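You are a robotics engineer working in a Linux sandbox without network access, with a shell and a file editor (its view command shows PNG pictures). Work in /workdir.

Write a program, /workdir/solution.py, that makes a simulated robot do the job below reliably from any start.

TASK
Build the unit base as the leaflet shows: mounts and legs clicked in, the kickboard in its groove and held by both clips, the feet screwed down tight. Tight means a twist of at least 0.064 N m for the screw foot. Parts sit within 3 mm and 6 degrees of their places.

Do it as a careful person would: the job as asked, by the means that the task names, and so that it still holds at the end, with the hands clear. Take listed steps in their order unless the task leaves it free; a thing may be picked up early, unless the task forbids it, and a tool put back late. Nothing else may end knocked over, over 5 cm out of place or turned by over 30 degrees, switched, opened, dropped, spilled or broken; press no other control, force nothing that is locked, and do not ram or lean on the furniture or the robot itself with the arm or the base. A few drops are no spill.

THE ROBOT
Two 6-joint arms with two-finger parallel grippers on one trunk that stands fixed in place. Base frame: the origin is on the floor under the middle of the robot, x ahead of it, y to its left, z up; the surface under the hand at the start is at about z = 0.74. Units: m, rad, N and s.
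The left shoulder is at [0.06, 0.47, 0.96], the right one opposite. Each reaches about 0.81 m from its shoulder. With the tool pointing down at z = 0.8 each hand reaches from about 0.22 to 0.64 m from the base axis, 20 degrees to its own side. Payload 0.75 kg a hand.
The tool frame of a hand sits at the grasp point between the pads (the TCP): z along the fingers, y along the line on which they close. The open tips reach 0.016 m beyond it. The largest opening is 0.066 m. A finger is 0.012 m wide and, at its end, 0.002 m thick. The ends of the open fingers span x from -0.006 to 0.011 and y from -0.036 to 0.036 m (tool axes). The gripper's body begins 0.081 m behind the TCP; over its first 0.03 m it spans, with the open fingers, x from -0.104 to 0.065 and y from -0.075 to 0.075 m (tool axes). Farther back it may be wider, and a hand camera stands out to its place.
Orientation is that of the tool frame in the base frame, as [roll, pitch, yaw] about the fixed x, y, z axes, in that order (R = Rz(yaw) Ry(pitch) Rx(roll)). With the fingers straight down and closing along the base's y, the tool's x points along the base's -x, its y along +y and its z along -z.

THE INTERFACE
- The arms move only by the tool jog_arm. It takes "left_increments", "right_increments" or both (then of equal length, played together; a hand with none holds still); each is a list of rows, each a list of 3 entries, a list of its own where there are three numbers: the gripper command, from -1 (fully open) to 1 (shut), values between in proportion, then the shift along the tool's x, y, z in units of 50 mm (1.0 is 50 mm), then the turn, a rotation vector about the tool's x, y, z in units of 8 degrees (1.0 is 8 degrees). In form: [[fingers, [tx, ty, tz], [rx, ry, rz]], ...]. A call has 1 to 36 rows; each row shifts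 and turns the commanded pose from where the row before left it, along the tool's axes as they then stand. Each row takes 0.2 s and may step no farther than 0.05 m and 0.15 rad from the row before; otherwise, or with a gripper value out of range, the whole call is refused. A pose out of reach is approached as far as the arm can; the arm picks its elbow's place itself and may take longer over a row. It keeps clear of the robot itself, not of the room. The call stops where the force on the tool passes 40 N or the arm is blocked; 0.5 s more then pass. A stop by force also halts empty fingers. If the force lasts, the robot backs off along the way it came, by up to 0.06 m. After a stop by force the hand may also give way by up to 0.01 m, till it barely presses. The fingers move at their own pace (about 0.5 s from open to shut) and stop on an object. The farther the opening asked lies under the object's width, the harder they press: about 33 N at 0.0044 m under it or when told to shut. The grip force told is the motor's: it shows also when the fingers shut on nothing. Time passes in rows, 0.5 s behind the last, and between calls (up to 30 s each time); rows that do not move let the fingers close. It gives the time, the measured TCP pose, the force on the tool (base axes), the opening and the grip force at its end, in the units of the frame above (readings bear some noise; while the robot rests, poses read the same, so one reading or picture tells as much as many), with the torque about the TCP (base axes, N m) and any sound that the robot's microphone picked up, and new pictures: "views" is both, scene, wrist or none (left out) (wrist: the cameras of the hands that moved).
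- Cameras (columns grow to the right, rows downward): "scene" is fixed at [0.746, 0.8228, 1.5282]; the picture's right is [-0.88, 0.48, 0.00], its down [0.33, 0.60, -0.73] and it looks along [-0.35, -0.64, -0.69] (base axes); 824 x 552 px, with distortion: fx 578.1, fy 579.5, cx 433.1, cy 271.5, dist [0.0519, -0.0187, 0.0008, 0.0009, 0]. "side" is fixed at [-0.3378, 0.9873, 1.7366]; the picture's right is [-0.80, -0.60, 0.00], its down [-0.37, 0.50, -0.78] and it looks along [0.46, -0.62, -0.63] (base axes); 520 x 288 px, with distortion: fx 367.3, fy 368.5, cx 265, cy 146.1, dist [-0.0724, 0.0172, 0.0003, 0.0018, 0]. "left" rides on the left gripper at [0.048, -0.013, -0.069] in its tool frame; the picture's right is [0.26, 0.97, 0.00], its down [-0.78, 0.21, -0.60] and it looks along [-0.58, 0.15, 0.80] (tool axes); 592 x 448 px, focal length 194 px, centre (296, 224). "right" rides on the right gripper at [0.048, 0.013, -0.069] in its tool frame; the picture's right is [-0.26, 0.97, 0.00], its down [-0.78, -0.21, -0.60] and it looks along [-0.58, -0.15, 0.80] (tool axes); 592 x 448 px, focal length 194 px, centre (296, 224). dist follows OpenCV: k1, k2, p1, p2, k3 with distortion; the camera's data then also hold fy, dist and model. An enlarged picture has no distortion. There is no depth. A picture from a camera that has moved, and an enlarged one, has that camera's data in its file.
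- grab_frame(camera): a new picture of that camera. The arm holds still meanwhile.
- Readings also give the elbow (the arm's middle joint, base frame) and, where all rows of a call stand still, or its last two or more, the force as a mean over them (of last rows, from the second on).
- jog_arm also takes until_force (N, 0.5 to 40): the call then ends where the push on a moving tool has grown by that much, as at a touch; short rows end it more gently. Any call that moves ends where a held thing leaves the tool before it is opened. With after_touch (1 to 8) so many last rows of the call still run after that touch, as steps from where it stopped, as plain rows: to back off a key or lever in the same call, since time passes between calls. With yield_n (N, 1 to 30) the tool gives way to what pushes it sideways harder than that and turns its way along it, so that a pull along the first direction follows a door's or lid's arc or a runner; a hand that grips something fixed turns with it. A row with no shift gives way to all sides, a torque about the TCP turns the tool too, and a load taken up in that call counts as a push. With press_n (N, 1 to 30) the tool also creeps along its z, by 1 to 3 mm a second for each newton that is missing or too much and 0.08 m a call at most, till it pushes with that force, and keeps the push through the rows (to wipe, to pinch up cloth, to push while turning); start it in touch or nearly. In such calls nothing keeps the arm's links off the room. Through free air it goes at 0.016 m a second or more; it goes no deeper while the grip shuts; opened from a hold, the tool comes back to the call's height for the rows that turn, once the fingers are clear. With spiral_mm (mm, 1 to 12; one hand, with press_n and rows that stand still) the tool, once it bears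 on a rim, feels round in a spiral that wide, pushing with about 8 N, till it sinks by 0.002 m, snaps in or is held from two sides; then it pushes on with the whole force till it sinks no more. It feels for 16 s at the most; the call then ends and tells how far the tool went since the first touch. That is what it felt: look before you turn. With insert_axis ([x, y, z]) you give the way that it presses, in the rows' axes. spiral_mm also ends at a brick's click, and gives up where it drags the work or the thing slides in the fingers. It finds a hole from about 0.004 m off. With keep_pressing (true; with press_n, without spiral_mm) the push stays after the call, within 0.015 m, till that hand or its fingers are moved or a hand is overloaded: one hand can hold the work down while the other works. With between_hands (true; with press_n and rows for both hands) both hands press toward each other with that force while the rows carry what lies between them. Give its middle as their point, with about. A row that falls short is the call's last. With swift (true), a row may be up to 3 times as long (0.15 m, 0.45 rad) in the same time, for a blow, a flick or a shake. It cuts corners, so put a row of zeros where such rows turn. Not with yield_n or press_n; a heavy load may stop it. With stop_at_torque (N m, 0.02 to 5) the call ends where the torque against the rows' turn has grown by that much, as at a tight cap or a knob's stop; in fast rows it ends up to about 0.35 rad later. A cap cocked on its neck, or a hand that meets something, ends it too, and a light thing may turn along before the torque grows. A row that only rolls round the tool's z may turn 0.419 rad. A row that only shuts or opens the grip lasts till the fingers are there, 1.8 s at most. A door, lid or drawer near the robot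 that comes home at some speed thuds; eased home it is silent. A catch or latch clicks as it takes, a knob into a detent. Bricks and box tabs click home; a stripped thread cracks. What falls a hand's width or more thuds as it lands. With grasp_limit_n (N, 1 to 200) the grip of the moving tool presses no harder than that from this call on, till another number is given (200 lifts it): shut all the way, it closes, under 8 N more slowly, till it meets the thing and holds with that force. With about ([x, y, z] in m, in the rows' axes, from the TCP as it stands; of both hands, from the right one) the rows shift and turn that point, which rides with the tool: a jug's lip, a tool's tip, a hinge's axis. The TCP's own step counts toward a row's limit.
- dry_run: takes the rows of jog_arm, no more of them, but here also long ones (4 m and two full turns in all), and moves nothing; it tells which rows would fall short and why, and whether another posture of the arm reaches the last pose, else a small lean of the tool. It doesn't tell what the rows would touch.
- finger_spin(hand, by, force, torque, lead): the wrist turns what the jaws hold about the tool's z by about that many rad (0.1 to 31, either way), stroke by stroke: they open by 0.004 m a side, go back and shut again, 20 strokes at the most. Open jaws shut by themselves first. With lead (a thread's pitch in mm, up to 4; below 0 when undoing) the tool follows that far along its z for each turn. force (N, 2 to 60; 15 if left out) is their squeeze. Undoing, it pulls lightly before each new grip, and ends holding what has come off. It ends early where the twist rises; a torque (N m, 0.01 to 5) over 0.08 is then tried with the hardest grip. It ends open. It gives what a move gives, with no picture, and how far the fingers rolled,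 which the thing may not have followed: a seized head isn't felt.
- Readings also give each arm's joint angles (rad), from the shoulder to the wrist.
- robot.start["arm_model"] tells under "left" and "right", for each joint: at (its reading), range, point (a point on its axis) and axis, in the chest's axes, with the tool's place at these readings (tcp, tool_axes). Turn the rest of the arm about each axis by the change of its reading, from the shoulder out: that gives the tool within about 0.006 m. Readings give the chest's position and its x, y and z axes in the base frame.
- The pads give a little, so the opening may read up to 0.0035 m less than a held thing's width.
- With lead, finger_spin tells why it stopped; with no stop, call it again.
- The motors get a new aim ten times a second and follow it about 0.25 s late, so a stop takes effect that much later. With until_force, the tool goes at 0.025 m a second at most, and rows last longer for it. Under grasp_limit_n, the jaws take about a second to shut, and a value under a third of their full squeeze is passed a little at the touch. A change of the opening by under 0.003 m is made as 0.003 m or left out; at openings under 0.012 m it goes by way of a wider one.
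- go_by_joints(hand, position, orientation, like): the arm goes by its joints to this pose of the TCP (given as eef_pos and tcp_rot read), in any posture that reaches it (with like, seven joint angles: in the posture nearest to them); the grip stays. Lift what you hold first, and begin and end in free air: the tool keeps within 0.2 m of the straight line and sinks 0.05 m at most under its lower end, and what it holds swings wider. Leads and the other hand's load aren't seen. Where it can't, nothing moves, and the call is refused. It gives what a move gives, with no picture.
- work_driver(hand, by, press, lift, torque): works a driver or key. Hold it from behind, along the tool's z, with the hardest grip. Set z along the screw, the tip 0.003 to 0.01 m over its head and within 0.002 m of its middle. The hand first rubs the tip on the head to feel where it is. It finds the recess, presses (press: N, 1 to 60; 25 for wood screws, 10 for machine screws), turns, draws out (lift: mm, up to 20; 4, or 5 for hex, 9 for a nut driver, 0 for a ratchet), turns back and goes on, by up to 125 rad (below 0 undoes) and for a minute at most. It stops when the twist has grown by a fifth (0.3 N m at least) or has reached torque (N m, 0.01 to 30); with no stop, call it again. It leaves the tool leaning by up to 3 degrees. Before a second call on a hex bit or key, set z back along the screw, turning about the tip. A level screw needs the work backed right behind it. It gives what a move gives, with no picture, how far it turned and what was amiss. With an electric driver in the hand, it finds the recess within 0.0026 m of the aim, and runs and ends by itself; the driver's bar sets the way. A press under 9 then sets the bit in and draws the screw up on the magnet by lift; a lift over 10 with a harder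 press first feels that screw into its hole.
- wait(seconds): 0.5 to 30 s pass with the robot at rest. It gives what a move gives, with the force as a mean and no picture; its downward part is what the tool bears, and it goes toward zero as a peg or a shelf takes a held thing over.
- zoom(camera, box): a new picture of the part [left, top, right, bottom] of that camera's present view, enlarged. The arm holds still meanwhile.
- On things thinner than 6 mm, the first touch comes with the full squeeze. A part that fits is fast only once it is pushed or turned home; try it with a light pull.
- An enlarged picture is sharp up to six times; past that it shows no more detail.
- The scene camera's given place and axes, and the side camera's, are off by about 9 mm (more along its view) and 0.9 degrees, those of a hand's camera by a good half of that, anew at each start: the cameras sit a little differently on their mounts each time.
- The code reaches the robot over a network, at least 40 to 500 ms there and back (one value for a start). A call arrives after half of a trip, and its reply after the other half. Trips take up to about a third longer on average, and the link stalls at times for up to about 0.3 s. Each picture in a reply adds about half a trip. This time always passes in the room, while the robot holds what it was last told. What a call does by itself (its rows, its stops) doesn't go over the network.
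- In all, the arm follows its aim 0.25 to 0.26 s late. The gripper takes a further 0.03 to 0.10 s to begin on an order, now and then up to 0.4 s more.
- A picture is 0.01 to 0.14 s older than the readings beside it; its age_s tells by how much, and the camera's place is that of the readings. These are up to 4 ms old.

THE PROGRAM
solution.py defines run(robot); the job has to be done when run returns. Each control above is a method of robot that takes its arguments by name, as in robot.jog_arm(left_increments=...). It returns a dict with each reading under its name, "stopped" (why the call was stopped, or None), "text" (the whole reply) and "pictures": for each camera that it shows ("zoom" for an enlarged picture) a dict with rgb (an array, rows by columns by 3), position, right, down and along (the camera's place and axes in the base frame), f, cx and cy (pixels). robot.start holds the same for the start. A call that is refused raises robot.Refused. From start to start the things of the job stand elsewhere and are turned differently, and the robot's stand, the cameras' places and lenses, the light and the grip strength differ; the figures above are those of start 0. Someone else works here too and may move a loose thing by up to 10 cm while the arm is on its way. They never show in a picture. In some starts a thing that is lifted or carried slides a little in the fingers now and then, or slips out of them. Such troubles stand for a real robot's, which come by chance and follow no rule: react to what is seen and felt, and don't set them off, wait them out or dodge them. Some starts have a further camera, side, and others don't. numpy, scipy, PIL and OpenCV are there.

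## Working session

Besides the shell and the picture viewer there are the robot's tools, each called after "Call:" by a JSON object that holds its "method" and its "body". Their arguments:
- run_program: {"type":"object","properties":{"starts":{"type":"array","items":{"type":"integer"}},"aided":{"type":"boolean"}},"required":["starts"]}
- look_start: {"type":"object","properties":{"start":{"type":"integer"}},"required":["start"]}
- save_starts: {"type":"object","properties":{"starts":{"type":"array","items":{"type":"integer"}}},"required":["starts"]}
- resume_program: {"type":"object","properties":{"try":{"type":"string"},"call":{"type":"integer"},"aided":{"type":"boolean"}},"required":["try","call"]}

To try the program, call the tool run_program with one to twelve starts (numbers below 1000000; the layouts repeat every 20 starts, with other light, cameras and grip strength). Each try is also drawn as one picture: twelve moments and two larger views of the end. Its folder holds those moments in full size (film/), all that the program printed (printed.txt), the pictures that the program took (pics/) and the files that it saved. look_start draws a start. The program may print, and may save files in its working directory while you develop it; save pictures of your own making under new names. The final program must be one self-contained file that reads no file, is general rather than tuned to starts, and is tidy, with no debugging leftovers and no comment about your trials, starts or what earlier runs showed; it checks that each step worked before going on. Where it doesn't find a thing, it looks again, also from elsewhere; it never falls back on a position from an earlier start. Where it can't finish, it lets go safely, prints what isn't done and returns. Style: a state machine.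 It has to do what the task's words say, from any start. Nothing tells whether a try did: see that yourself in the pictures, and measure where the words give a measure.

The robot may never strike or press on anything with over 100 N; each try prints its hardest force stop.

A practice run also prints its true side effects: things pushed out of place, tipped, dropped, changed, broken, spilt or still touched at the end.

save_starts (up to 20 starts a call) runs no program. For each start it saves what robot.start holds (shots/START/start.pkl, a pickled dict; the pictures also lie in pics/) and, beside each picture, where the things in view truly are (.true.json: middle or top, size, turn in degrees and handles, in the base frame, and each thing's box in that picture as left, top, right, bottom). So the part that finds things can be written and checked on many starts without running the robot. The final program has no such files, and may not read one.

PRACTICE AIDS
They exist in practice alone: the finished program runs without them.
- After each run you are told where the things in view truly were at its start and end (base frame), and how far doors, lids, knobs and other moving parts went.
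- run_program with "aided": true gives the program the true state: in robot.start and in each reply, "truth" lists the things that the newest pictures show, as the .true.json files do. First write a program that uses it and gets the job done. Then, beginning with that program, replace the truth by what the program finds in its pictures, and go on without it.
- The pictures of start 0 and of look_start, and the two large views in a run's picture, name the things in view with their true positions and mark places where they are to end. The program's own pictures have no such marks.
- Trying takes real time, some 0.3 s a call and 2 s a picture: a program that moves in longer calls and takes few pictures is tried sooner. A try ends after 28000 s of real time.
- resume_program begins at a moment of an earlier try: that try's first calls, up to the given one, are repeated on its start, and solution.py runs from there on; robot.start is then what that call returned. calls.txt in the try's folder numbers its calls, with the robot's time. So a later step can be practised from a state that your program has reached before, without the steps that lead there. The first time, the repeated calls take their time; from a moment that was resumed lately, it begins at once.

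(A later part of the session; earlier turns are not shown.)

```bash
cd /workdir && cat src/a_head.py src/b_parts.py src/c_arm.py
```

```text
"""Builds the unit base: mounts, legs, kickboard, clips and feet, in the leaflet's order.

The program is a state machine (class Builder). It calibrates both arms on the floor board,
finds the parts with the hand cameras, and brings each part to its seat, by way of the board
where one grasp cannot do it. Poses are 4 x 4 matrices in the base frame; units are m, rad, N.
"""
import itertools
from dataclasses import dataclass, field, replace

import cv2
import numpy as np
from numpy.linalg import inv, norm
from scipy import ndimage
from scipy.linalg import block_diag
from scipy.optimize import least_squares
from scipy.spatial import ConvexHull
from scipy.spatial.transform import Rotation


class Trouble(Exception):
    """A step did not work out; the robot has to let go and look again."""


# ---------------------------------------------------------------------------------- geometry

X, Y, Z = np.eye(3)


def at(x=0.0, y=0.0, z=0.0):
    """A translation, or an array of them."""
    p = np.stack(np.broadcast_arrays(x, y, z), -1)
    pose = np.zeros(p.shape[:-1] + (4, 4)) + np.eye(4)
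    pose[..., :3, 3] = p
    return pose


def about(axis, angle):
    """A turn about a coordinate axis, or an array of them."""
    pose = np.zeros(np.shape(angle) + (4, 4)) + np.eye(4)
    i, j = (axis + 1) % 3, (axis + 2) % 3
    pose[..., i, i] = pose[..., j, j] = np.cos(angle)
    pose[..., j, i] = np.sin(angle)
    pose[..., i, j] = -np.sin(angle)
    return pose


def rx(angle):
    return about(0, angle)


def ry(angle):
    return about(1, angle)


def rz(angle):
    return about(2, angle)


def pose_of(step):
    """The pose for a shift and a rotation vector."""
    pose = at(*step[:3])
    pose[:3, :3] = Rotation.from_rotvec(step[3:6]).as_matrix()
    return pose


def step_of(pose):
    """The shift and the rotation vector of a pose, or of each in a row of poses."""
    return np.concatenate([pose[..., :3, 3], Rotation.from_matrix(pose[..., :3, :3]).as_rotvec()], -1)


def place(pose, points):
    """Points (n x 3) carried by a pose or by an array of poses."""
    return np.asarray(points) @ pose[..., :3, :3].swapaxes(-1, -2) + pose[..., None, :3, 3]


def spot(pose, point=(0.0, 0.0, 0.0)):
    """One point carried by a pose or by an array of poses."""
    return place(pose, [point])[..., 0, :]


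def unit(v):
    return v / np.maximum(norm(v, axis=-1, keepdims=True), 1e-12)


def yaw_of(pose):
    return np.arctan2(pose[1, 0], pose[0, 0])


def tilt_of(pose):
    return np.arccos(np.clip(pose[..., 2, 2], -1, 1))


def straight(start, end, stride):
    """Poses on the straight way between two poses, without the first."""
    step = step_of(inv(start) @ end)
    count = int(max(norm(step[:3]), 0.2 * norm(step[3:])) / stride) + 1
    return np.array([start @ pose_of(step * k / count) for k in range(1, count + 1)])


def lattice(*axes):
    """All combinations of the values along each axis, one in each row."""
    return np.array(list(itertools.product(*axes)), float)


# ------------------------------------------------------------------------------------- parts

TABLE = 0.74
FLOOR_HALF = np.array([0.15, 0.14])
FLOOR_THICKNESS = 0.018
GROOVE = (-0.1208, -0.1033)
HOLES = lattice((-0.1, 0.1), (-0.068, 0.09))
HOLE_RADIUS = 0.0075
PAD = np.array([0.003, 0.0, 0.006])


def lathe(*rings):
    """Corners of a convex turned shape, from (radius, height) pairs in mm."""
    angle = np.arange(48) * np.pi / 24
    return np.concatenate([np.c_[r * np.cos(angle), r * np.sin(angle), np.full(48, z)]
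                           for r, z in rings]) / 1000


def block(xs, ys, zs):
    """Corners of a box, from its limits in mm."""
    return lattice(xs, ys, zs) / 1000


@dataclass(eq=False)
class Kind:
    """A kind of part. Its frame lies at the end that goes down, with z along its axis."""
    name: str
    colour: str
    pieces: list        # convex pieces that make up its shape
    tilts: tuple        # the tilts (degrees) at which it can rest on a level top
    holds: list         # height, width and steepest lean (degrees) of each place to grip it
    entry: float        # how far it goes down from the rim of its seat
    play: float         # how far off the middle of its seat it still goes in
    snaps: bool = False
    round: bool = True

    def __post_init__(self):
        self.corners = np.concatenate(self.pieces)
        self.caught = min(0.55 * self.entry, 0.006)
        self.middle = np.array([0.0, 0.0, self.corners[:, 2].max() / 2])
        self.flip = at(*self.middle) @ ry(np.pi) @ at(*-self.middle)

    def resting(self, tilt, yaw):
        """The pose in which it rests on the plane z = 0, with its middle over the origin."""
        pose = rz(yaw) @ rx(np.radians(tilt)) @ at(*-self.middle)
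        return at(z=-place(pose, self.corners)[:, 2].min()) @ pose


RAILS = [block((x - 13, x + 13), (8, 16), (45, 82)) for x in (-100, 100)]
KICKBOARD_STAND = block((-65, 65), (-31, 31), (-5, 27))
FLOOR_BLOCK = block((-150, 150), (-140, 140), (-18, 0))
HOLDER = block((-76, 76), (-76, 76), (0, 17))
MOUNT = Kind('mount', 'black', [lathe((7, 0), (7, 10)), lathe((28, 10.5), (28, 14), (27, 15)),
                                lathe((20.5, 15), (20.5, 35))],
             (0, 27, 109, 180), [(0.028, 0.041, 60)], 0.0105, 0.0005, snaps=True)
LEG = Kind('leg', 'black', [lathe((15, 0), (16, 1), (16, 20)), lathe((18, 20), (18, 52)),
                            lathe((16, 52), (16, 84), (15, 85))],
           (0, 90), [(0.069, 0.032, 90), (0.042, 0.036, 130)], 0.020, 0.001, snaps=True)
KICKBOARD = Kind('kickboard', 'green',
                 [block((x, x + 30), (-8, 8), (0, 88)) for x in range(-150, 150, 30)],
                 (0, 90), [(0.068, 0.016, 40)], 0.005, 0.004, round=False)
CLIP = Kind('clip', 'orange', [lathe((20.5, 0), (20.5, 16)), block((-3, 3), (-33, -19), (0, 16)),
                               block((-8.7, 8.7), (-35, -32), (0, 16))],
            (0,), [(0.013, 0.041, 40)], 0.033, 0.001, round=False)
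FOOT = Kind('foot', 'grey', [lathe((9, 0), (10.3, 2), (10.3, 20)), lathe((24.8, 20), (24.8, 36))],
            (0, 52, 90, 180), [(0.030, 0.0495, 130)], 0.0085, 0.001)
KINDS = (MOUNT, LEG, KICKBOARD, CLIP, FOOT)
FOOT_TIGHT = 0.0695
FOOT_PITCH = 0.004


@dataclass(eq=False)
class Part:
    """A loose part and where it was last seen."""
    kind: Kind
    pose: np.ndarray
    failures: int = 0


@dataclass(eq=False)
class Seat:
    """A place for a part, in the frame of the floor board's upper face."""
    kind: Kind
    local: np.ndarray
    seen: np.ndarray = None  # where its part was last seen to sit
    filled: bool = False
    snapped: bool = False
    done: bool = False
    checks: int = 0


def make_seats():
    """All seats, in the order of the leaflet's steps."""
    return ([Seat(MOUNT, at(x, y, -0.0105)) for x, y in HOLES]
            + [Seat(LEG, at(x, y, 0.0045)) for x, y in HOLES]
            + [Seat(KICKBOARD, at(0.0, np.mean(GROOVE), -0.005))]
            + [Seat(CLIP, at(x, y, 0.0565)) for x, y in HOLES if y < 0]
            + [Seat(FOOT, at(x, y, 0.081)) for x, y in HOLES])


def aim_clips(seats, kickboard):
    """Turns the clips' seats so that their tabs point at the rails of the seated kickboard."""
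    for seat in (seat for seat in seats if seat.kind is CLIP):
        hole = spot(seat.local)
        way = spot(kickboard, (hole[0], 0.0105, 0.06)) - hole
        seat.local = at(*hole) @ rz(np.arctan2(way[0], -way[1]))


def solids_of(kind, pose):
    """The convex solids that a part takes up."""
    return [place(pose, piece) for piece in kind.pieces + (RAILS if kind is KICKBOARD else [])]


# -------------------------------------------------------------------------------------- arms

UPPER_ARM, BEND = np.hypot(0.3, 0.05955), np.arctan2(0.05955, 0.3)
FOREARM, HAND = 0.3, 0.1997
FULL_OPENING, JAW_ROOM = 0.066, 0.014
JOINT_LOW = np.array([-2.0, -0.9, 0.50, -2.0, 0.28, -2.9])
JOINT_HIGH = np.array([2.0, 1.19, 2.75, 2.0, 2.08, 2.9])
STIFFNESS = np.array([100.0, 300.0, 300.0, 50.0, 100.0, 50.0])
RUN_UP = np.array([0.02, 0.035, 0.028, 0.02, 0.02, 0.02])


def camera_of(picture):
    """The pose of a picture's camera, as the joints' readings give it."""
    axes = np.transpose([picture[name] for name in ('right', 'down', 'along')])
    return pose_of(np.r_[picture['position'], Rotation.from_matrix(axes).as_rotvec()])


class Arm:
    """One soft arm. Its commands make up for sag, joint friction and the force it exerts."""

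    def __init__(self, robot, side):
        self.robot, self.side = robot, side
        self.sign = 1 if side == 'left' else -1
        self.shoulder = np.array([0.06, 0.47 * self.sign, 0.96])
        self.reply = robot.start
        self.pose = self._read_pose()
        self.offsets, self.stand = np.zeros(6), np.eye(4)
        self.eye = self.nominal_eye = inv(self.pose) @ camera_of(robot.start['pictures'][side])
        self.wood, self.white = np.zeros(3), 0.0
        self.sag = np.array([0.0, -0.015, -0.007, 0.0, 0.0, 0.0])
        self.slack = np.array([0.005, 0.012, 0.007, 0.003, 0.003, 0.004])
        self.bearing, self.trim = np.zeros(6), np.zeros(6)
        self.force = np.zeros(3)
        self.opening = FULL_OPENING
        self.load, self.sight = [], None
        self.sounds = []
        self.command, self.goal, self.anchored = self.pose, self.joints(), False

    # Kinematics

    def adopt(self, errors):
        """Takes on errors of the joint readings, of the camera's mount and of the arm's stand."""
        self.offsets, self.eye = errors[:6], self.nominal_eye @ pose_of(errors[6:12])
        self.stand = at(*self.shoulder) @ pose_of(errors[12:]) @ at(*-self.shoulder)

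    def elbow(self, q):
        return (at(*self.shoulder) @ rz(q[..., 0]) @ ry(q[..., 1] + BEND) @ at(z=UPPER_ARM)
                @ ry(q[..., 2] - BEND - np.pi / 2))

    def forward(self, q):
        return (self.elbow(q) @ at(FOREARM) @ rx(q[..., 3]) @ ry(q[..., 4]) @ rx(q[..., 5])
                @ at(HAND) @ ry(np.pi / 2))

    def jacobian(self, q):
        tool = self.forward(q)
        steps = [step_of(inv(tool) @ moved) for moved in self.forward(q + 1e-5 * np.eye(6))]
        return np.kron(np.eye(2), tool[:3, :3]) @ np.transpose(steps) / 1e-5

    def tool_at(self, q):
        """Where the tool truly is when the joints read q."""
        return self.stand @ self.forward(q + self.offsets)

    def joints_for(self, tool):
        """The joint readings that bring the tool to a pose, or to each of many."""
        tool = inv(self.stand) @ tool
        wrist = tool[..., :3, 3] - HAND * tool[..., :3, 2] - self.shoulder
        out, up = norm(wrist[..., :2], axis=-1), wrist[..., 2]
        span = np.hypot(out, up)
        cosine = (UPPER_ARM ** 2 + span ** 2 - FOREARM ** 2) / (2 * UPPER_ARM * span)
        raised = np.arctan2(out, up) - np.arccos(np.clip(cosine, -1, 1))
        pitch = np.arctan2(UPPER_ARM * np.cos(raised) - up, out - UPPER_ARM * np.sin(raised))
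        heading = np.arctan2(wrist[..., 1], wrist[..., 0])
        rest = ry(-pitch) @ rz(-heading) @ tool @ ry(-np.pi / 2)
        return np.stack([heading, raised - BEND, pitch + np.pi / 2 - raised + BEND,
                         np.arctan2(rest[..., 1, 0], -rest[..., 2, 0]),
                         np.arccos(np.clip(rest[..., 0, 0], -1, 1)),
                         np.arctan2(rest[..., 0, 1], rest[..., 0, 2])], -1) - self.offsets

    @staticmethod
    def strain(q):
        """A cost for postures near full stretch or a straight wrist; infinite out of range."""
        cost = (6 * np.maximum(0.9 - q[..., 2], 0) ** 2 + 6 * np.maximum(0.6 - q[..., 4], 0) ** 2
                + 0.1 * q[..., 3] ** 2 + 0.02 * q[..., 5] ** 2)
        return np.where(((q >= JOINT_LOW) & (q <= JOINT_HIGH)).all(-1), cost, np.inf)

    def facing(self, point, lean=0.0, sway=0.0, roll=0.0):
        """A tool pose at a point: fingers down, then leaning outward, sideways, and rolled."""
        heading = np.arctan2(*(point - self.shoulder)[1::-1])
        return at(*point) @ rz(heading) @ ry(np.pi - lean) @ rx(sway) @ rz(roll)

    # Readings

    def read(self, name):
        return np.array(self.reply[f'{self.side}_{name}'])

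    def _read_pose(self):
        turn = Rotation.from_euler('xyz', self.read('tcp_rot')).as_rotvec()
        return pose_of(np.r_[self.read('eef_pos'), turn])

    def joints(self):
        """The joint readings, refined by the finer reading of the tool's pose."""
        q = np.delete(self.read('joint angles'), 2)
        q[[0, 3, 5]] *= -self.sign
        tool = self.forward(q)
        miss = np.kron(np.eye(2), tool[:3, :3]) @ step_of(inv(tool) @ self.pose)
        weight = np.diag([1, 1, 1, 0.3, 0.3, 0.3])
        slope = weight @ self.jacobian(q)
        return q + np.linalg.solve(slope.T @ slope + 0.01 * np.eye(6), slope.T @ weight @ miss)

    def tool(self):
        return self.tool_at(self.joints())

    def holds(self, width):
        return abs(self.read('width') + 0.001 - width) < 0.0035

    def twist(self):
        """The torque against a roll of the tool, with that of the joint's own friction."""
        return -self.pose[:3, 2] @ self.read('wrist_torque')

    def has_heard(self, sound):
        return any(sound in line for line in self.sounds)

    # Commands

    def _take(self, reply):
        self.reply = reply
        self.pose = self._read_pose()
        self.sounds += [line for line in reply['text'].splitlines() if line.startswith('heard')]
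        if reply['stopped']:
            self.command, self.goal = self.pose, self.joints()
            self.force, self.anchored = np.zeros(3), False
            raise Trouble(f'{self.side} arm: {reply["stopped"]}')

    def _play(self, commands, **options):
        """Sends joint commands, one row each, or more where the step is long."""
        grip, rows = 1 - 2 * self.opening / FULL_OPENING, []
        for target in self.forward(np.array(commands)):
            for pose in straight(self.command, target, 0.029):
                step = step_of(inv(self.command) @ pose)
                rows.append([grip, (step[:3] / 0.05).tolist(), (np.degrees(step[3:]) / 8).tolist()])
                self.command = pose
        for first in range(0, len(rows), 36):
            self._take(self.robot.jog_arm(**{f'{self.side}_increments': rows[first:first + 36]},
                                          **options))

    def _torque(self, q, force):
        slope = self.jacobian(q + self.offsets)
        lever = self.tool_at(q)[:3, :3] @ PAD
        return slope.T @ np.r_[force, np.cross(lever, force)]

    def _aim(self, q):
        """The command under which the joints come to rest at q."""
        give = self._torque(q, self.force) / STIFFNESS if self.force.any() else 0.0
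        stretch = max(1.0, (norm((spot(self.forward(q)) - self.shoulder)[:2]) / 0.4) ** 2)
        return q + self.sag * [1, stretch, 1, 1, 1, 1] + self.trim + self.slack * self.bearing + give

    def anchor(self):
        """Makes the commanded pose known again; the hand has to be in free air."""
        if not self.anchored:
            self.goal, self.bearing = self.joints(), np.zeros(6)
            self.command = self.forward(self._aim(self.goal))
            turn = Rotation.from_matrix(self.command[:3, :3]).as_euler('xyz')
            try:
                self._take(self.robot.go_by_joints(
                    hand=self.side, position=spot(self.command).tolist(), orientation=turn.tolist(),
                    like=self.read('joint angles').tolist()))
                self.anchored = True
            except self.robot.Refused:
                self.command = self.pose

    def follow(self, path):
        """Moves along joint positions, taking up the slack of each joint that turns back."""
        commands = []
        for q in path:
            before = self.bearing
            self.bearing = np.clip(before + (q - self.goal) / 0.001, -1, 1)
            if abs(self.bearing - before).max() > 0.9:
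                commands.append(self._aim(self.goal) - 0.15 * self.slack * self.bearing)
            commands.append(self._aim(q))
            self.goal = q
        self._play(commands)

    def within_range(self, path):
        if ((path < JOINT_LOW - 0.13) | (path > JOINT_HIGH + 0.1)).any():
            raise Trouble(f'{self.side} arm: out of reach')
        return path

    def miss(self, tool, point=PAD):
        """How far a point that rides with the tool is from where a tool pose would put it."""
        return spot(tool, point) - spot(self.tool(), point)

    def slide(self, tool, stride=0.005):
        """Moves the tool straight to a pose."""
        way = straight(self.tool_at(self.goal), tool, stride)
        self.follow(self.within_range(self.joints_for(way)))

    def reach(self, tool, tolerance, tries=3, point=PAD):
        """Slides to a pose and corrects what the joints then lag; tells how far off it stays."""
        self.slide(tool)
        for _ in range(tries):
            if not tolerance < norm(self.miss(tool, point)) < 0.02:
                break
            lag = self.goal - self.joints()
            self.bearing = np.clip(self.bearing + np.clip(lag / 0.003, -1, 1), -1, 1)
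            self.trim = self.trim + 0.6 * lag
            self.rest()
        return norm(self.miss(tool, point))

    def settle(self, tool, point, tolerance):
        """Comes down to a pose with a run-up in each joint, till a point is right.

        The first go ends a little higher, for the sag at this place is not known yet.
        """
        self.goal, below = self.within_range(self.joints_for(at(z=[0, -0.008]) @ tool))
        self.bearing = np.where(below >= self.goal, 1.0, -1.0)
        run_up = self.bearing * RUN_UP + below - self.goal

        def come_down():
            self._play([self._aim(self.goal) - k * run_up for k in (1.2, 1, 0.5, 0.25, 0.1, 0)])

        if not self.trim.any():
            goal, self.goal = self.goal, 2 * self.goal - below
            come_down()
            self.goal, self.trim = goal, 0.9 * (self.goal - self.joints())
        for gain in (0.7, 0.6, 0.5, 0.4, 0.0):
            come_down()
            miss = norm(self.miss(tool, point) * [1, 1, 0.3])
            if not tolerance < miss < 0.02:
                break
            self.trim = self.trim + gain * (self.goal - self.joints())
        if miss > 0.004:
            self.anchored = False
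            raise Trouble(f'{self.side} arm: does not come to its aim')

    def push(self, force):
        """Exerts a force from where the tool now is; a force of zero lets it relax."""
        self.goal, self.force = self.joints(), np.array(force, float)
        self.bearing = np.tanh(self._torque(self.goal, self.force) / STIFFNESS / 0.002)
        self._play([self._aim(self.goal)] * 3)

    def rest(self):
        self._play([self._aim(self.goal)])

    def set_jaws(self, opening, limit=200):
        self.opening = opening
        self._play([self._aim(self.goal)], grasp_limit_n=limit)
        self.rest()

    def let_go(self):
        """Unloads the arm, so that it does not spring away, and opens the jaws."""
        self.push(np.zeros(3))
        self.set_jaws(min(self.read('width') + JAW_ROOM + 0.004, FULL_OPENING))

    def roll(self, angle):
        """Turns the last joint alone, to an angle."""
        self.follow(np.linspace(self.goal, np.r_[self.goal[:5], angle], 40)[1:]
                    if abs(angle - self.goal[5]) > 0.5 else [np.r_[self.goal[:5], angle]])

    def measure_play(self):
        """Swings all joints a little to find their sag and the slack that friction leaves."""
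        way, lags = np.array([1, 1, -1, 1, 1, 1]), []
        for start, end in ((0, 0.04), (0.04, 0)) * 3:
            commands = [self.goal + self.sag + k * way for k in np.linspace(start, end, 6)[1:]]
            self._play(commands)
            lags.append(commands[-1] - self.joints())
        forth, back = np.mean(lags[2::2], 0), np.mean(lags[1::2], 0)
        self.slack = np.clip((forth - back) / 2 * way, 0.002, 0.02)
        self.sag, self.bearing = (forth + back) / 2, -way
```

```bash
cd /workdir && cat src/d_space.py src/e_view.py
```

```text
# -------------------------------------------------------------------------------- free space

CELL = 0.0025
GRID_LOW, GRID_SHAPE = np.array([-0.1, -0.9]), (440, 720)
GRID = GRID_LOW + CELL * np.stack(np.indices(GRID_SHAPE), -1)


def fill_hull(image, points, value=1):
    """Paints the convex hull of (column, row) points."""
    corners = np.round(np.clip(points, -8000, 8000) * 16).astype(np.int32)
    cv2.fillConvexPoly(image, cv2.convexHull(corners), value, shift=4)
    return image


def grown(image, radius):
    size = 2 * int(round(radius)) + 1
    return cv2.dilate(image, cv2.getStructuringElement(cv2.MORPH_ELLIPSE, (size, size)))


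def footprint(points):
    """The grid cells under the convex hull of some points."""
    cells = (points[:, 1::-1] - GRID_LOW[::-1]) / CELL
    return fill_hull(np.zeros(GRID_SHAPE, np.uint8), cells) > 0


def look_up(image, points):
    """The values of a grid map under some points."""
    cells = np.round((points[..., :2] - GRID_LOW) / CELL).astype(int)
    cells = np.clip(cells, 0, np.array(GRID_SHAPE) - 1)
    return image[cells[..., 0], cells[..., 1]]


def bare_ground():
    """Heights of the table and of the robot's own stand."""
    heights = np.full(GRID_SHAPE, TABLE, np.float32)
    heights[GRID[..., 0] < 0.175] = 0.835
    heights[np.hypot(GRID[..., 0] - 0.06, abs(GRID[..., 1]) - 0.47) < 0.075] = 1.0
    return heights


def finger_points(opening):
    """Points on the two fingers, in the tool frame."""
    points = []
    for back in (0, 4, 9, 15, 22, 31, 42, 55, 70):
        half, thick = 5 + 0.29 * back, 2.5 + 0.48 * back
        points += [(3 + x * half, side * (500 * opening + y * thick), 15.5 - back)
                   for x in (-1, 0, 1) for y in (0, 1) for side in (-1, 1)]
    return np.array(points) / 1000


BODY_POINTS = np.concatenate([
    block(np.linspace(-104, 65, 9), np.linspace(-75, 75, 8), [-81]),
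    block((-104, -20, 65), (-75, 0, 75), [-111]),
    block((35, 55, 72), (-35, 0, 35), [-56]),
    block((-45, 45), (-45, 45), (-160, -230))])


class Space:
    """A height map of all that the hand, the forearm and a carried part have to stay above."""

    def __init__(self, ground, solids):
        self.heights = ground.copy()
        for points in solids:
            under = footprint(points)
            self.heights[under] = np.maximum(self.heights[under], points[:, 2].max())
        self.maps = {margin: grown(self.heights, margin / 1000 / CELL) for margin in (2, 7, 12, 25)}
        self.maps['above'] = np.maximum(self.maps[25], 0.81)

    def gap(self, points, margin):
        """The least height of points over all that lies within a margin (mm) beside them."""
        return (points[..., 2] - look_up(self.maps[margin], points)).min(-1)

    @staticmethod
    def _body(arm, q):
        forearm = place(arm.elbow(q), block(np.linspace(60, 300, 7), (-30, 30), [0]))
        return np.concatenate([place(arm.tool_at(q), BODY_POINTS), forearm - 0.045 * Z], -2)

    def crowding(self, arm, q, opening):
        """A cost for postures that come close to things; infinite where they would touch."""
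        fingers, body = place(arm.tool_at(q), finger_points(opening)), self._body(arm, q)
        cost = (0.6 * (self.gap(fingers, 7) < 0) + 0.15 * (self.gap(fingers, 12) < 0)
                + np.clip(1 - self.gap(body, 25) / 0.02, 0, 1))
        return np.where((self.gap(fingers, 2) > 0) & (self.gap(body, 12) > 0.004), cost, np.inf)

    def headroom(self, arm, q, margin):
        """The least height over things along a path, for the arm and for what it carries."""
        hand = np.concatenate([finger_points(arm.opening or 0.05), *arm.load])
        return np.minimum(self.gap(place(arm.tool_at(q), hand), margin),
                          self.gap(self._body(arm, q), margin)).min(-1)

    @staticmethod
    def _climb(arm, q, height):
        """The path from a posture up to a height, drawn in as far as the reach asks."""
        tool = arm.tool_at(q)
        inward = unit((arm.shoulder - spot(tool)) * [1, 1, 0])
        rise = max(height - tool[2, 3], 0)
        for pull in (0.0, 0.01, 0.02, 0.04, 0.06, 0.09, 0.12, -0.03, -0.06):
            top = at(*(rise * Z + pull * inward)) @ tool
            if np.isfinite(arm.strain(arm.joints_for(top))):
                path = np.vstack([q, arm.joints_for(straight(tool, top, 0.012))])
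                if abs(np.diff(path, axis=0)).max() < 0.4:
                    return path
        return q[None]

    def route(self, arm, goal):
        """Three legs to a posture: up, across at the lowest clear height, and down."""
        best, best_room = None, -np.inf
        for height in np.arange(0.80, 1.13, 0.02):
            up, down = self._climb(arm, arm.goal, height), self._climb(arm, goal, height)[::-1]
            probe = arm.forward(np.linspace(up[-1], down[0], 20))
            length = sum(max(norm(step[:3]), 0.22 * norm(step[3:]))
                         for step in map(step_of, inv(probe[:-1]) @ probe[1:]))
            across = np.linspace(up[-1], down[0], int(length / 0.012) + 2)
            room = min(self.headroom(arm, across, 'above') - 0.025,
                       self.headroom(arm, np.vstack([up, down]), 2) + 0.004)
            if room > best_room + 0.002:
                best, best_room = (up, across, down), room
            if room >= 0:
                break
        return best


# ---------------------------------------------------------------------------------- pictures

FINGER = np.array([(-2, 0, 15.5), (8, 0, 15.5), (-2, 2.5, 15.5), (8, 2.5, 15.5), (-22, 0, -55),
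                   (28.5, 0, -55), (-22, 36, -55), (28.5, 36, -55), (-30, 2, -72),
                   (-30, 50, -72)]) / 1000


def sample(image, pixels):
    """The image at a two-dimensional array of (column, row) places."""
    return cv2.remap(image, pixels.astype(np.float32), None, cv2.INTER_LINEAR,
                     borderMode=cv2.BORDER_REPLICATE)


def soft(x):
    """A smooth step from 0 to 1 around x = 0."""
    return 0.5 + 0.5 * np.tanh(x / 2)


class View:
    """A picture from a hand camera, with the posture in which it was taken."""

    def __init__(self, picture, arm):
        arm.pose = camera_of(picture) @ inv(arm.nominal_eye)
        self.arm, self.q, self.width = arm, arm.joints(), float(arm.read('width'))
        self.rgb = picture['rgb'].astype(np.float32)
        self.f, self.centre = picture['f'], np.array([picture['cx'], picture['cy']]) - 0.5
        self.size = np.array(self.rgb.shape[1::-1])
        self.load = [place(arm.tool(), solid) for solid in arm.load]
        self.update()

    def update(self):
        """Takes over the arm's present calibration."""
        self.camera = self.arm.tool_at(self.q) @ self.arm.eye
        self.to_camera = inv(self.camera)
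        self.classes = None
        hidden = self.blank()
        for side in (1, -1):
            finger = (FINGER + [0, self.width / 2, 0]) * [1, side, 1]
            fill_hull(hidden, self.project(place(inv(self.arm.eye), finger)))
        hidden[max(int(self.centre[1] + 0.72 * self.f), 0):] = 1
        self.hidden = grown(hidden, 1 + 0.012 * self.f)

    def blank(self):
        return np.zeros(self.rgb.shape[:2], np.uint8)

    def project(self, seen):
        return self.centre + self.f * seen[..., :2] / np.maximum(seen[..., 2:], 1e-3)

    def pixels(self, points):
        return self.project(place(self.to_camera, points))

    def depth(self, points):
        return place(self.to_camera, points)[..., 2]

    def shows(self, points, hidden):
        """Which points lie in the picture and are not hidden."""
        pixels = self.pixels(points)
        inside = ((pixels > 3) & (pixels < self.size - 4)).all(-1) & (self.depth(points) > 0.02)
        cells = np.clip(np.round(pixels), 0, self.size - 1).astype(int)
        return inside & (hidden[cells[..., 1], cells[..., 0]] == 0)

    def cover(self, solids):
        """The pixels that convex solids cover."""
        image = self.blank()
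        for points in solids:
            ahead = points[self.depth(points) > 0.01]
            if len(ahead) > 2:
                fill_hull(image, self.pixels(ahead))
        return image

    def likeness(self, colour):
        """How much each pixel looks like a colour, from 0 to 1."""
        if self.classes is None:
            self.classes = colour_classes(self)
        return self.classes[colour]


def shades(view):
    return np.log(cv2.GaussianBlur(view.rgb, (0, 0), 0.8) + 8)


def learn_colours(arm, views, floor):
    """Notes how the table's wood and the white floor board look to an arm's camera."""
    wood, white = [], []
    for view in views:
        top = view.cover([place(floor, FLOOR_BLOCK)]) > 0
        near = view.cover([place(floor, FLOOR_BLOCK * [1.6, 1.6, 1])]) > 0
        colours = shades(view)
        white.append(colours[top & (view.hidden == 0)])
        wood.append(colours[near & ~top & (view.hidden == 0)])
    wood, white = np.concatenate(wood), np.median(np.concatenate(white), 0)
    arm.wood = np.median(wood[(wood - white) @ [1, 0, -1] > 0.25], 0)
    arm.white = white[0] - arm.wood[0]


def colour_classes(view):
    """The likeness to each colour, judged against the table's wood."""
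    red, green, blue = np.moveaxis(shades(view) - view.arm.wood.astype(np.float32), -1, 0)
    warm = red - blue
    greenish = soft((0.37 * warm - (red - green) - 0.06) / 0.012) * soft((red + 1.1) / 0.1)
    dull = soft((0.25 * np.maximum(-0.9 - red, 0) - 0.2 - warm) / 0.04) * (1 - greenish)
    white = soft((red - 0.7 * float(view.arm.white) + 0.03) / 0.03)
    orange = soft((warm - 0.2) / 0.04)
    return {'black': dull * soft((-0.4 - red) / 0.08),
            'grey': dull * soft((red + 0.65) / 0.1) * (1 - white),
            'orange': orange,
            'green': greenish,
            'pale': dull * soft((red + 0.4) / 0.1),
            'white': dull * white,
            'wood': (1 - dull - greenish) * (1 - orange)}


def own_likeness(view, colour, body, hidden):
    """The likeness to a part's colour; where the part is large, to the shades it shows here."""
    likeness = view.likeness(colour)
    inside, around = (body > 0) & (hidden == 0), (grown(body, 30) > body) & (hidden == 0)
    bare = view.likeness('wood') + view.likeness('white')
    if min(inside.sum(), around.sum()) < 3000 or bare[inside].mean() > 0.6:
        return likeness
    bins = shades(view) @ [[7, 20, 30], [0, 0, -30], [0, -20, 0]] + [-12, 8, 10]
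    bins = np.clip(bins, 0, 31).astype(int) @ [1024, 32, 1]
    inner, outer = (ndimage.gaussian_filter(
        np.bincount(bins[region], minlength=32 ** 3).reshape(32, 32, 32) / region.sum(), 0.7
    ).ravel()[bins] for region in (inside, around))
    return np.float32((inner + 2e-4 * likeness) / (inner + outer + 2e-4))


def peak_along(offsets, slope, score):
    """For each row, the place of the best-scoring local maximum of slope, and its score."""
    peaks = np.zeros(slope.shape, bool)
    peaks[:, 2:-2] = (slope[:, 2:-2] >= slope[:, 1:-3]) & (slope[:, 2:-2] > slope[:, 3:-1])
    score = np.where(peaks, score, 0) * np.exp(-0.5 * (offsets / (offsets[-1] - 3)) ** 2)
    rows, best = np.arange(len(slope)), np.clip(score.argmax(1), 1, len(offsets) - 2)
    before, top, after = (slope[rows, best + k] for k in (-1, 0, 1))
    between = 0.5 * (before - after) / np.minimum(before - 2 * top + after, -1e-6)
    return offsets[best] + np.clip(between, -1, 1) * (offsets[1] - offsets[0]), score[rows, best]


def across(pixels, normals, reach):
    """Offsets along the normals of edge pixels, and the pixels there."""
    offsets = np.arange(-reach - 4, reach + 4.01, 0.5 if reach < 12 else 1.0)
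    return offsets, pixels[:, None] + offsets[:, None] * normals[:, None]


def slope_along(image, offsets, line):
    stride = offsets[1] - offsets[0]
    return np.gradient(cv2.GaussianBlur(sample(image, line), (7, 1), 0.6 / stride), stride, axis=1)


class FloorEdges:
    """The rim, the groove and the holes of the floor board's white upper face."""

    pivot = np.zeros(3)

    def __init__(self):
        x, y = FLOOR_HALF
        loops = [np.array([(-x, low), (x, low), (x, high), (-x, high)])
                 for low, high in ((GROOVE[1], y), (-y, GROOVE[0]))]
        angle = -np.arange(20) * np.pi / 10
        loops += [hole + HOLE_RADIUS * np.c_[np.cos(angle), np.sin(angle)] for hole in HOLES]
        points, ways = [], []
        for loop in loops:
            for start, end in zip(loop, np.roll(loop, -1, 0)):
                count = max(int(norm(end - start) / 0.004), 1)
                points += [start + (end - start) * (k + 0.5) / count for k in range(count)]
                ways += [unit(end - start)] * count
        self.points, self.ways = (np.pad(rows, ((0, 0), (0, 1))) for rows in (points, ways))

    def outline(self, view, pose, hidden):
        shown = view.shows(place(pose, self.points), hidden)
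        points = self.points[shown]
        pixels = view.pixels(place(pose, points))
        way = unit(view.pixels(place(pose, points + 1e-4 * self.ways[shown])) - pixels)
        return points, pixels, way[:, ::-1] * [-1, 1]

    @staticmethod
    def search(view, pixels, normals, reach, hidden):
        blue = np.ascontiguousarray(view.rgb[..., 2])
        offsets, line = across(pixels, normals, reach)
        slope = -slope_along(blue, offsets, line)
        inner, outer = (sample(blue, line + k * normals[:, None]) for k in (-2.5, 2.5))
        white = np.percentile(inner.max(1), 70)
        fits = (inner > 0.55 * white) & (outer < 0.8 * inner) & (sample(hidden, line) == 0)
        shift, score = peak_along(offsets, slope, slope * fits)
        return shift, score > 0.03 * white, len(pixels)


class PartEdges:
    """The silhouette of a part against whatever has another colour, above some height."""

    def __init__(self, kind, above):
        self.kind, self.above, self.pivot = kind, above, np.array([0.0, 0.0, kind.holds[0][0]])
        self.likeness = {}

    def outline(self, view, pose, hidden):
        points, normals = [np.zeros((0, 3))], [np.zeros((0, 2))]
        for piece in self.kind.pieces:
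            depth, pixels = view.depth(place(pose, piece)), view.pixels(place(pose, piece))
            if depth.min() < 0.012:
                continue
            hull = cv2.convexHull(pixels.astype(np.float32), returnPoints=False)[:, 0]
            start, end = hull, np.roll(hull, -1)
            sides = pixels[end] - pixels[start]
            run = np.r_[0, np.cumsum(norm(sides, axis=1))]
            marks = np.arange(0, run[-1], np.clip(run[-1] / 80, 2, 5))
            side = np.searchsorted(run, marks, 'right') - 1
            share = (marks - run[side]) / np.diff(run)[side]
            start, end = start[side], end[side]
            share = share * depth[start] / (share * depth[start] + (1 - share) * depth[end])
            points.append(piece[start] + share[:, None] * (piece[end] - piece[start]))
            normals.append(unit(sides[side])[:, ::-1] * [1, -1])
        points, normals = np.concatenate(points), np.concatenate(normals)
        pixels = view.pixels(place(pose, points))
        body = view.cover(place(pose, piece) for piece in self.kind.pieces)
        if view not in self.likeness:
            self.likeness[view] = own_likeness(view, self.kind.colour, body, hidden)
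        beyond = np.clip(np.round(pixels + 2.5 * normals), 0, view.size - 1).astype(int)
        keep = (view.shows(place(pose, points), hidden) & (body[beyond[:, 1], beyond[:, 0]] == 0)
                & (place(pose, points)[:, 2] > self.above))
        return points[keep], pixels[keep], normals[keep]

    def search(self, view, pixels, normals, reach, hidden):
        offsets, line = across(pixels, normals, reach)
        slope = norm(slope_along(view.rgb, offsets, line), axis=2)
        inner, outer = (sample(self.likeness[view], line + k * normals[:, None]) for k in (-2.5, 2.5))
        score = np.sqrt(slope) * inner * (1.15 - outer) * (sample(hidden, line) == 0)
        shift, score = peak_along(offsets, slope, score)
        blends = (score <= 0.25) & (outer[:, len(offsets) // 2] > 0.5)
        return shift, score > 0.25, len(pixels) - 0.6 * blends.sum()


@dataclass
class Fit:
    pose: np.ndarray
    matched: int = 0          # edge points found where the pose puts them
    expected: float = np.inf  # edge points that should be in view
    doubt: np.ndarray = None  # covariance of the pose, in the model's axes

    @property
    def share(self):
        return self.matched / max(self.expected, 1)


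def fit_edges(model, views, guess, spread, reaches, masks=None, axes=np.eye(4)):
    """Moves a model from a guess till its edges lie on those in the pictures.

    spread: how far off the guess may be, along and about the axes. reaches: how far (mm) edges
    are sought in each round. masks: the pixels to leave out, for each view. Fitted along with
    the pose are how much bright areas bloom and, of several views, a small shift of each.
    """
    pivot, turn = at(*model.pivot), np.kron(np.eye(2), (inv(axes) @ guess)[:3, :3])
    wobble = 0.0007 if len(views) > 1 else 1e-6
    stiff = block_diag(turn.T / np.square(spread) @ turn, 1 / 0.25 ** 2,
                       np.eye(3 * len(views)) / wobble ** 2)
    nudges = pivot @ np.array([pose_of(step) for step in 1e-5 * np.eye(6)]) @ inv(pivot)
    pose, shifts = guess, np.zeros((len(views), 3))
    for reach in reaches:
        pairs, expected = [], 0
        for k, view in enumerate(views):
            seen, hidden = pose @ at(*shifts[k]), masks[k] if masks else view.hidden
            points, pixels, normals = model.outline(view, seen, hidden)
            if len(points) > 4:
                scale = 1000 * view.depth(place(seen, points)) / view.f
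                shift, found, count = model.search(
                    view, pixels, normals, max(2.0, round(reach / np.median(scale))), hidden)
                targets = pixels + shift[:, None] * normals
                pairs.append((k, points[found], targets[found], normals[found], scale[found]))
                expected += count
        if sum(len(pair[1]) for pair in pairs) < 12:
            return Fit(guess, 0, expected)

        def misses(poses):
            return np.concatenate([
                ((targets - views[k].pixels(place(poses, points + shifts[k]))) * normals).sum(-1)
                * scale for k, points, targets, normals, scale in pairs], -1)

        pixel, bloom = np.concatenate([pair[4] for pair in pairs]), 0.0
        owner = np.concatenate([np.eye(len(views))[[k] * len(points)] for k, points, *_ in pairs])
        for power in (1, 1, 2, 2):
            miss = misses(pose)
            slope = (miss - misses(pose @ nudges)) / 1e-5
            slope = np.vstack([slope, pixel, *(owner.T[:, None] * slope[:3])])
            miss = miss - bloom * pixel
            weight = (1 + (miss / np.maximum(reach / 3, 0.7 * pixel)) ** 2) ** -power
            weight *= min(1, 60 / len(miss)) / (0.12 + 0.25 * pixel + 0.03 * reach) ** 2
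            strayed = np.r_[step_of(inv(guess @ pivot) @ pose @ pivot), bloom, shifts.ravel()]
            doubt = inv(slope * weight @ slope.T + stiff)
            step = doubt @ (slope * weight @ miss - stiff @ strayed)
            pose, bloom = pose @ pivot @ pose_of(step) @ inv(pivot), bloom + step[6]
            shifts += step[7:].reshape(-1, 3)
    matched = int((abs(misses(pose) - bloom * pixel) < 0.35 + 0.6 * pixel).sum())
    return Fit(pose, matched, expected, doubt[:6, :6])


FLOOR_EDGES = FloorEdges()
FLOOR_TOP = TABLE + FLOOR_THICKNESS
FREE = [0.03] * 3 + [0.1] * 3


def levelled(floor):
    """A pose of the floor board, laid flat on the table."""
    return at(*floor[:2, 3], FLOOR_TOP) @ rz(yaw_of(floor))


def level_points(height):
    """Every other grid cell, at a height."""
    cells = GRID[::2, ::2]
    return np.dstack([cells, np.full(cells.shape[:2], height)])


def seen_from_above(view, image, height):
    """An image laid on the level plane at a height, and which cells of it the view shows."""
    points = level_points(height)
    return sample(image, view.pixels(points)), view.shows(points, view.hidden)


def fit_floor_widely(view, guesses):
    fits = [fit_edges(FLOOR_EDGES, [view], guess, FREE, (36, 24, 15, 9, 6, 4, 3))
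            for guess in guesses]
    return max(fits, key=lambda fit: fit.matched)


def find_floor(view, before):
    """Looks for the floor board anywhere in a view, turned about as before where that is known."""
    blue = np.ascontiguousarray(view.rgb[..., 2])
    level, shown = seen_from_above(view, blue, FLOOR_TOP)
    white = np.clip((level / np.percentile(level[shown], 98) - 0.65) / 0.1, -1, 1) * shown
    cells = 2 * CELL * (np.stack(np.indices((101, 101)), -1) - 50)
    peaks = []
    for yaw in np.radians(np.arange(0, 90, 7.5)):
        outside = abs(cells @ rz(yaw)[:2, :2]).max(-1) - FLOOR_HALF.mean()
        stamp = np.where(outside < 0, 1.0, -1.5 * (outside < 0.03))
        score = cv2.filter2D(white.astype(np.float32), -1, stamp, borderType=cv2.BORDER_CONSTANT)
        row, column = np.unravel_index(score.argmax(), score.shape)
        peaks.append((score.max(), yaw, *GRID[2 * row, 2 * column]))
    guesses = [at(x, y, FLOOR_TOP) @ rz(yaw + quarter * np.pi / 2)
               for _, yaw, x, y in sorted(peaks)[-2:] for quarter in range(4)]
    return fit_floor_widely(view, [guess for guess in guesses
                                   if before is None or guess[:3, 0] @ before[:3, 0] > 0.7])


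def calibrate(arms, sightings, floor):
    """Finds each arm's errors and the floor's pose from (view, floor in camera, doubt) triples.

    Returns the floor's pose and how far (mm) each sighting lies from it.
    """
    spread = np.r_[0.05, 0.05, 0.002, 0.1,
                   np.tile(np.repeat([0.015, 0.05, 0.006, 0.005, 0.003, 0.005], 3), len(arms))]
    level = levelled(floor)
    least_doubt = np.diag(np.repeat([0.0002, 0.0005], 3) ** 2)
    weights = np.array([inv(np.linalg.cholesky(doubt + least_doubt)) for *_, doubt in sightings])

    def adopt(x):
        for arm, errors in zip(arms, (x * spread)[4:].reshape(len(arms), -1)):
            arm.adopt(errors)
        return level @ at(*(x * spread)[:3]) @ rz(x[3] * spread[3])

    def misses(x):
        pose = adopt(x)
        return step_of(inv([view.arm.tool_at(view.q) @ view.arm.eye @ seen
                            for view, seen, _ in sightings]) @ pose)

    def weighted(x):
        miss = (weights @ misses(x)[..., None])[..., 0]
        return np.r_[np.ravel(miss / (1 + (miss ** 2).sum(1, keepdims=True) / 9) ** 0.35), x]

    x = least_squares(weighted, np.zeros(len(spread)), method='lm', ftol=1e-4).x
    return adopt(x), 1000 * norm(misses(x) * [1, 1, 1, 0.15, 0.15, 0.15], axis=1)
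```

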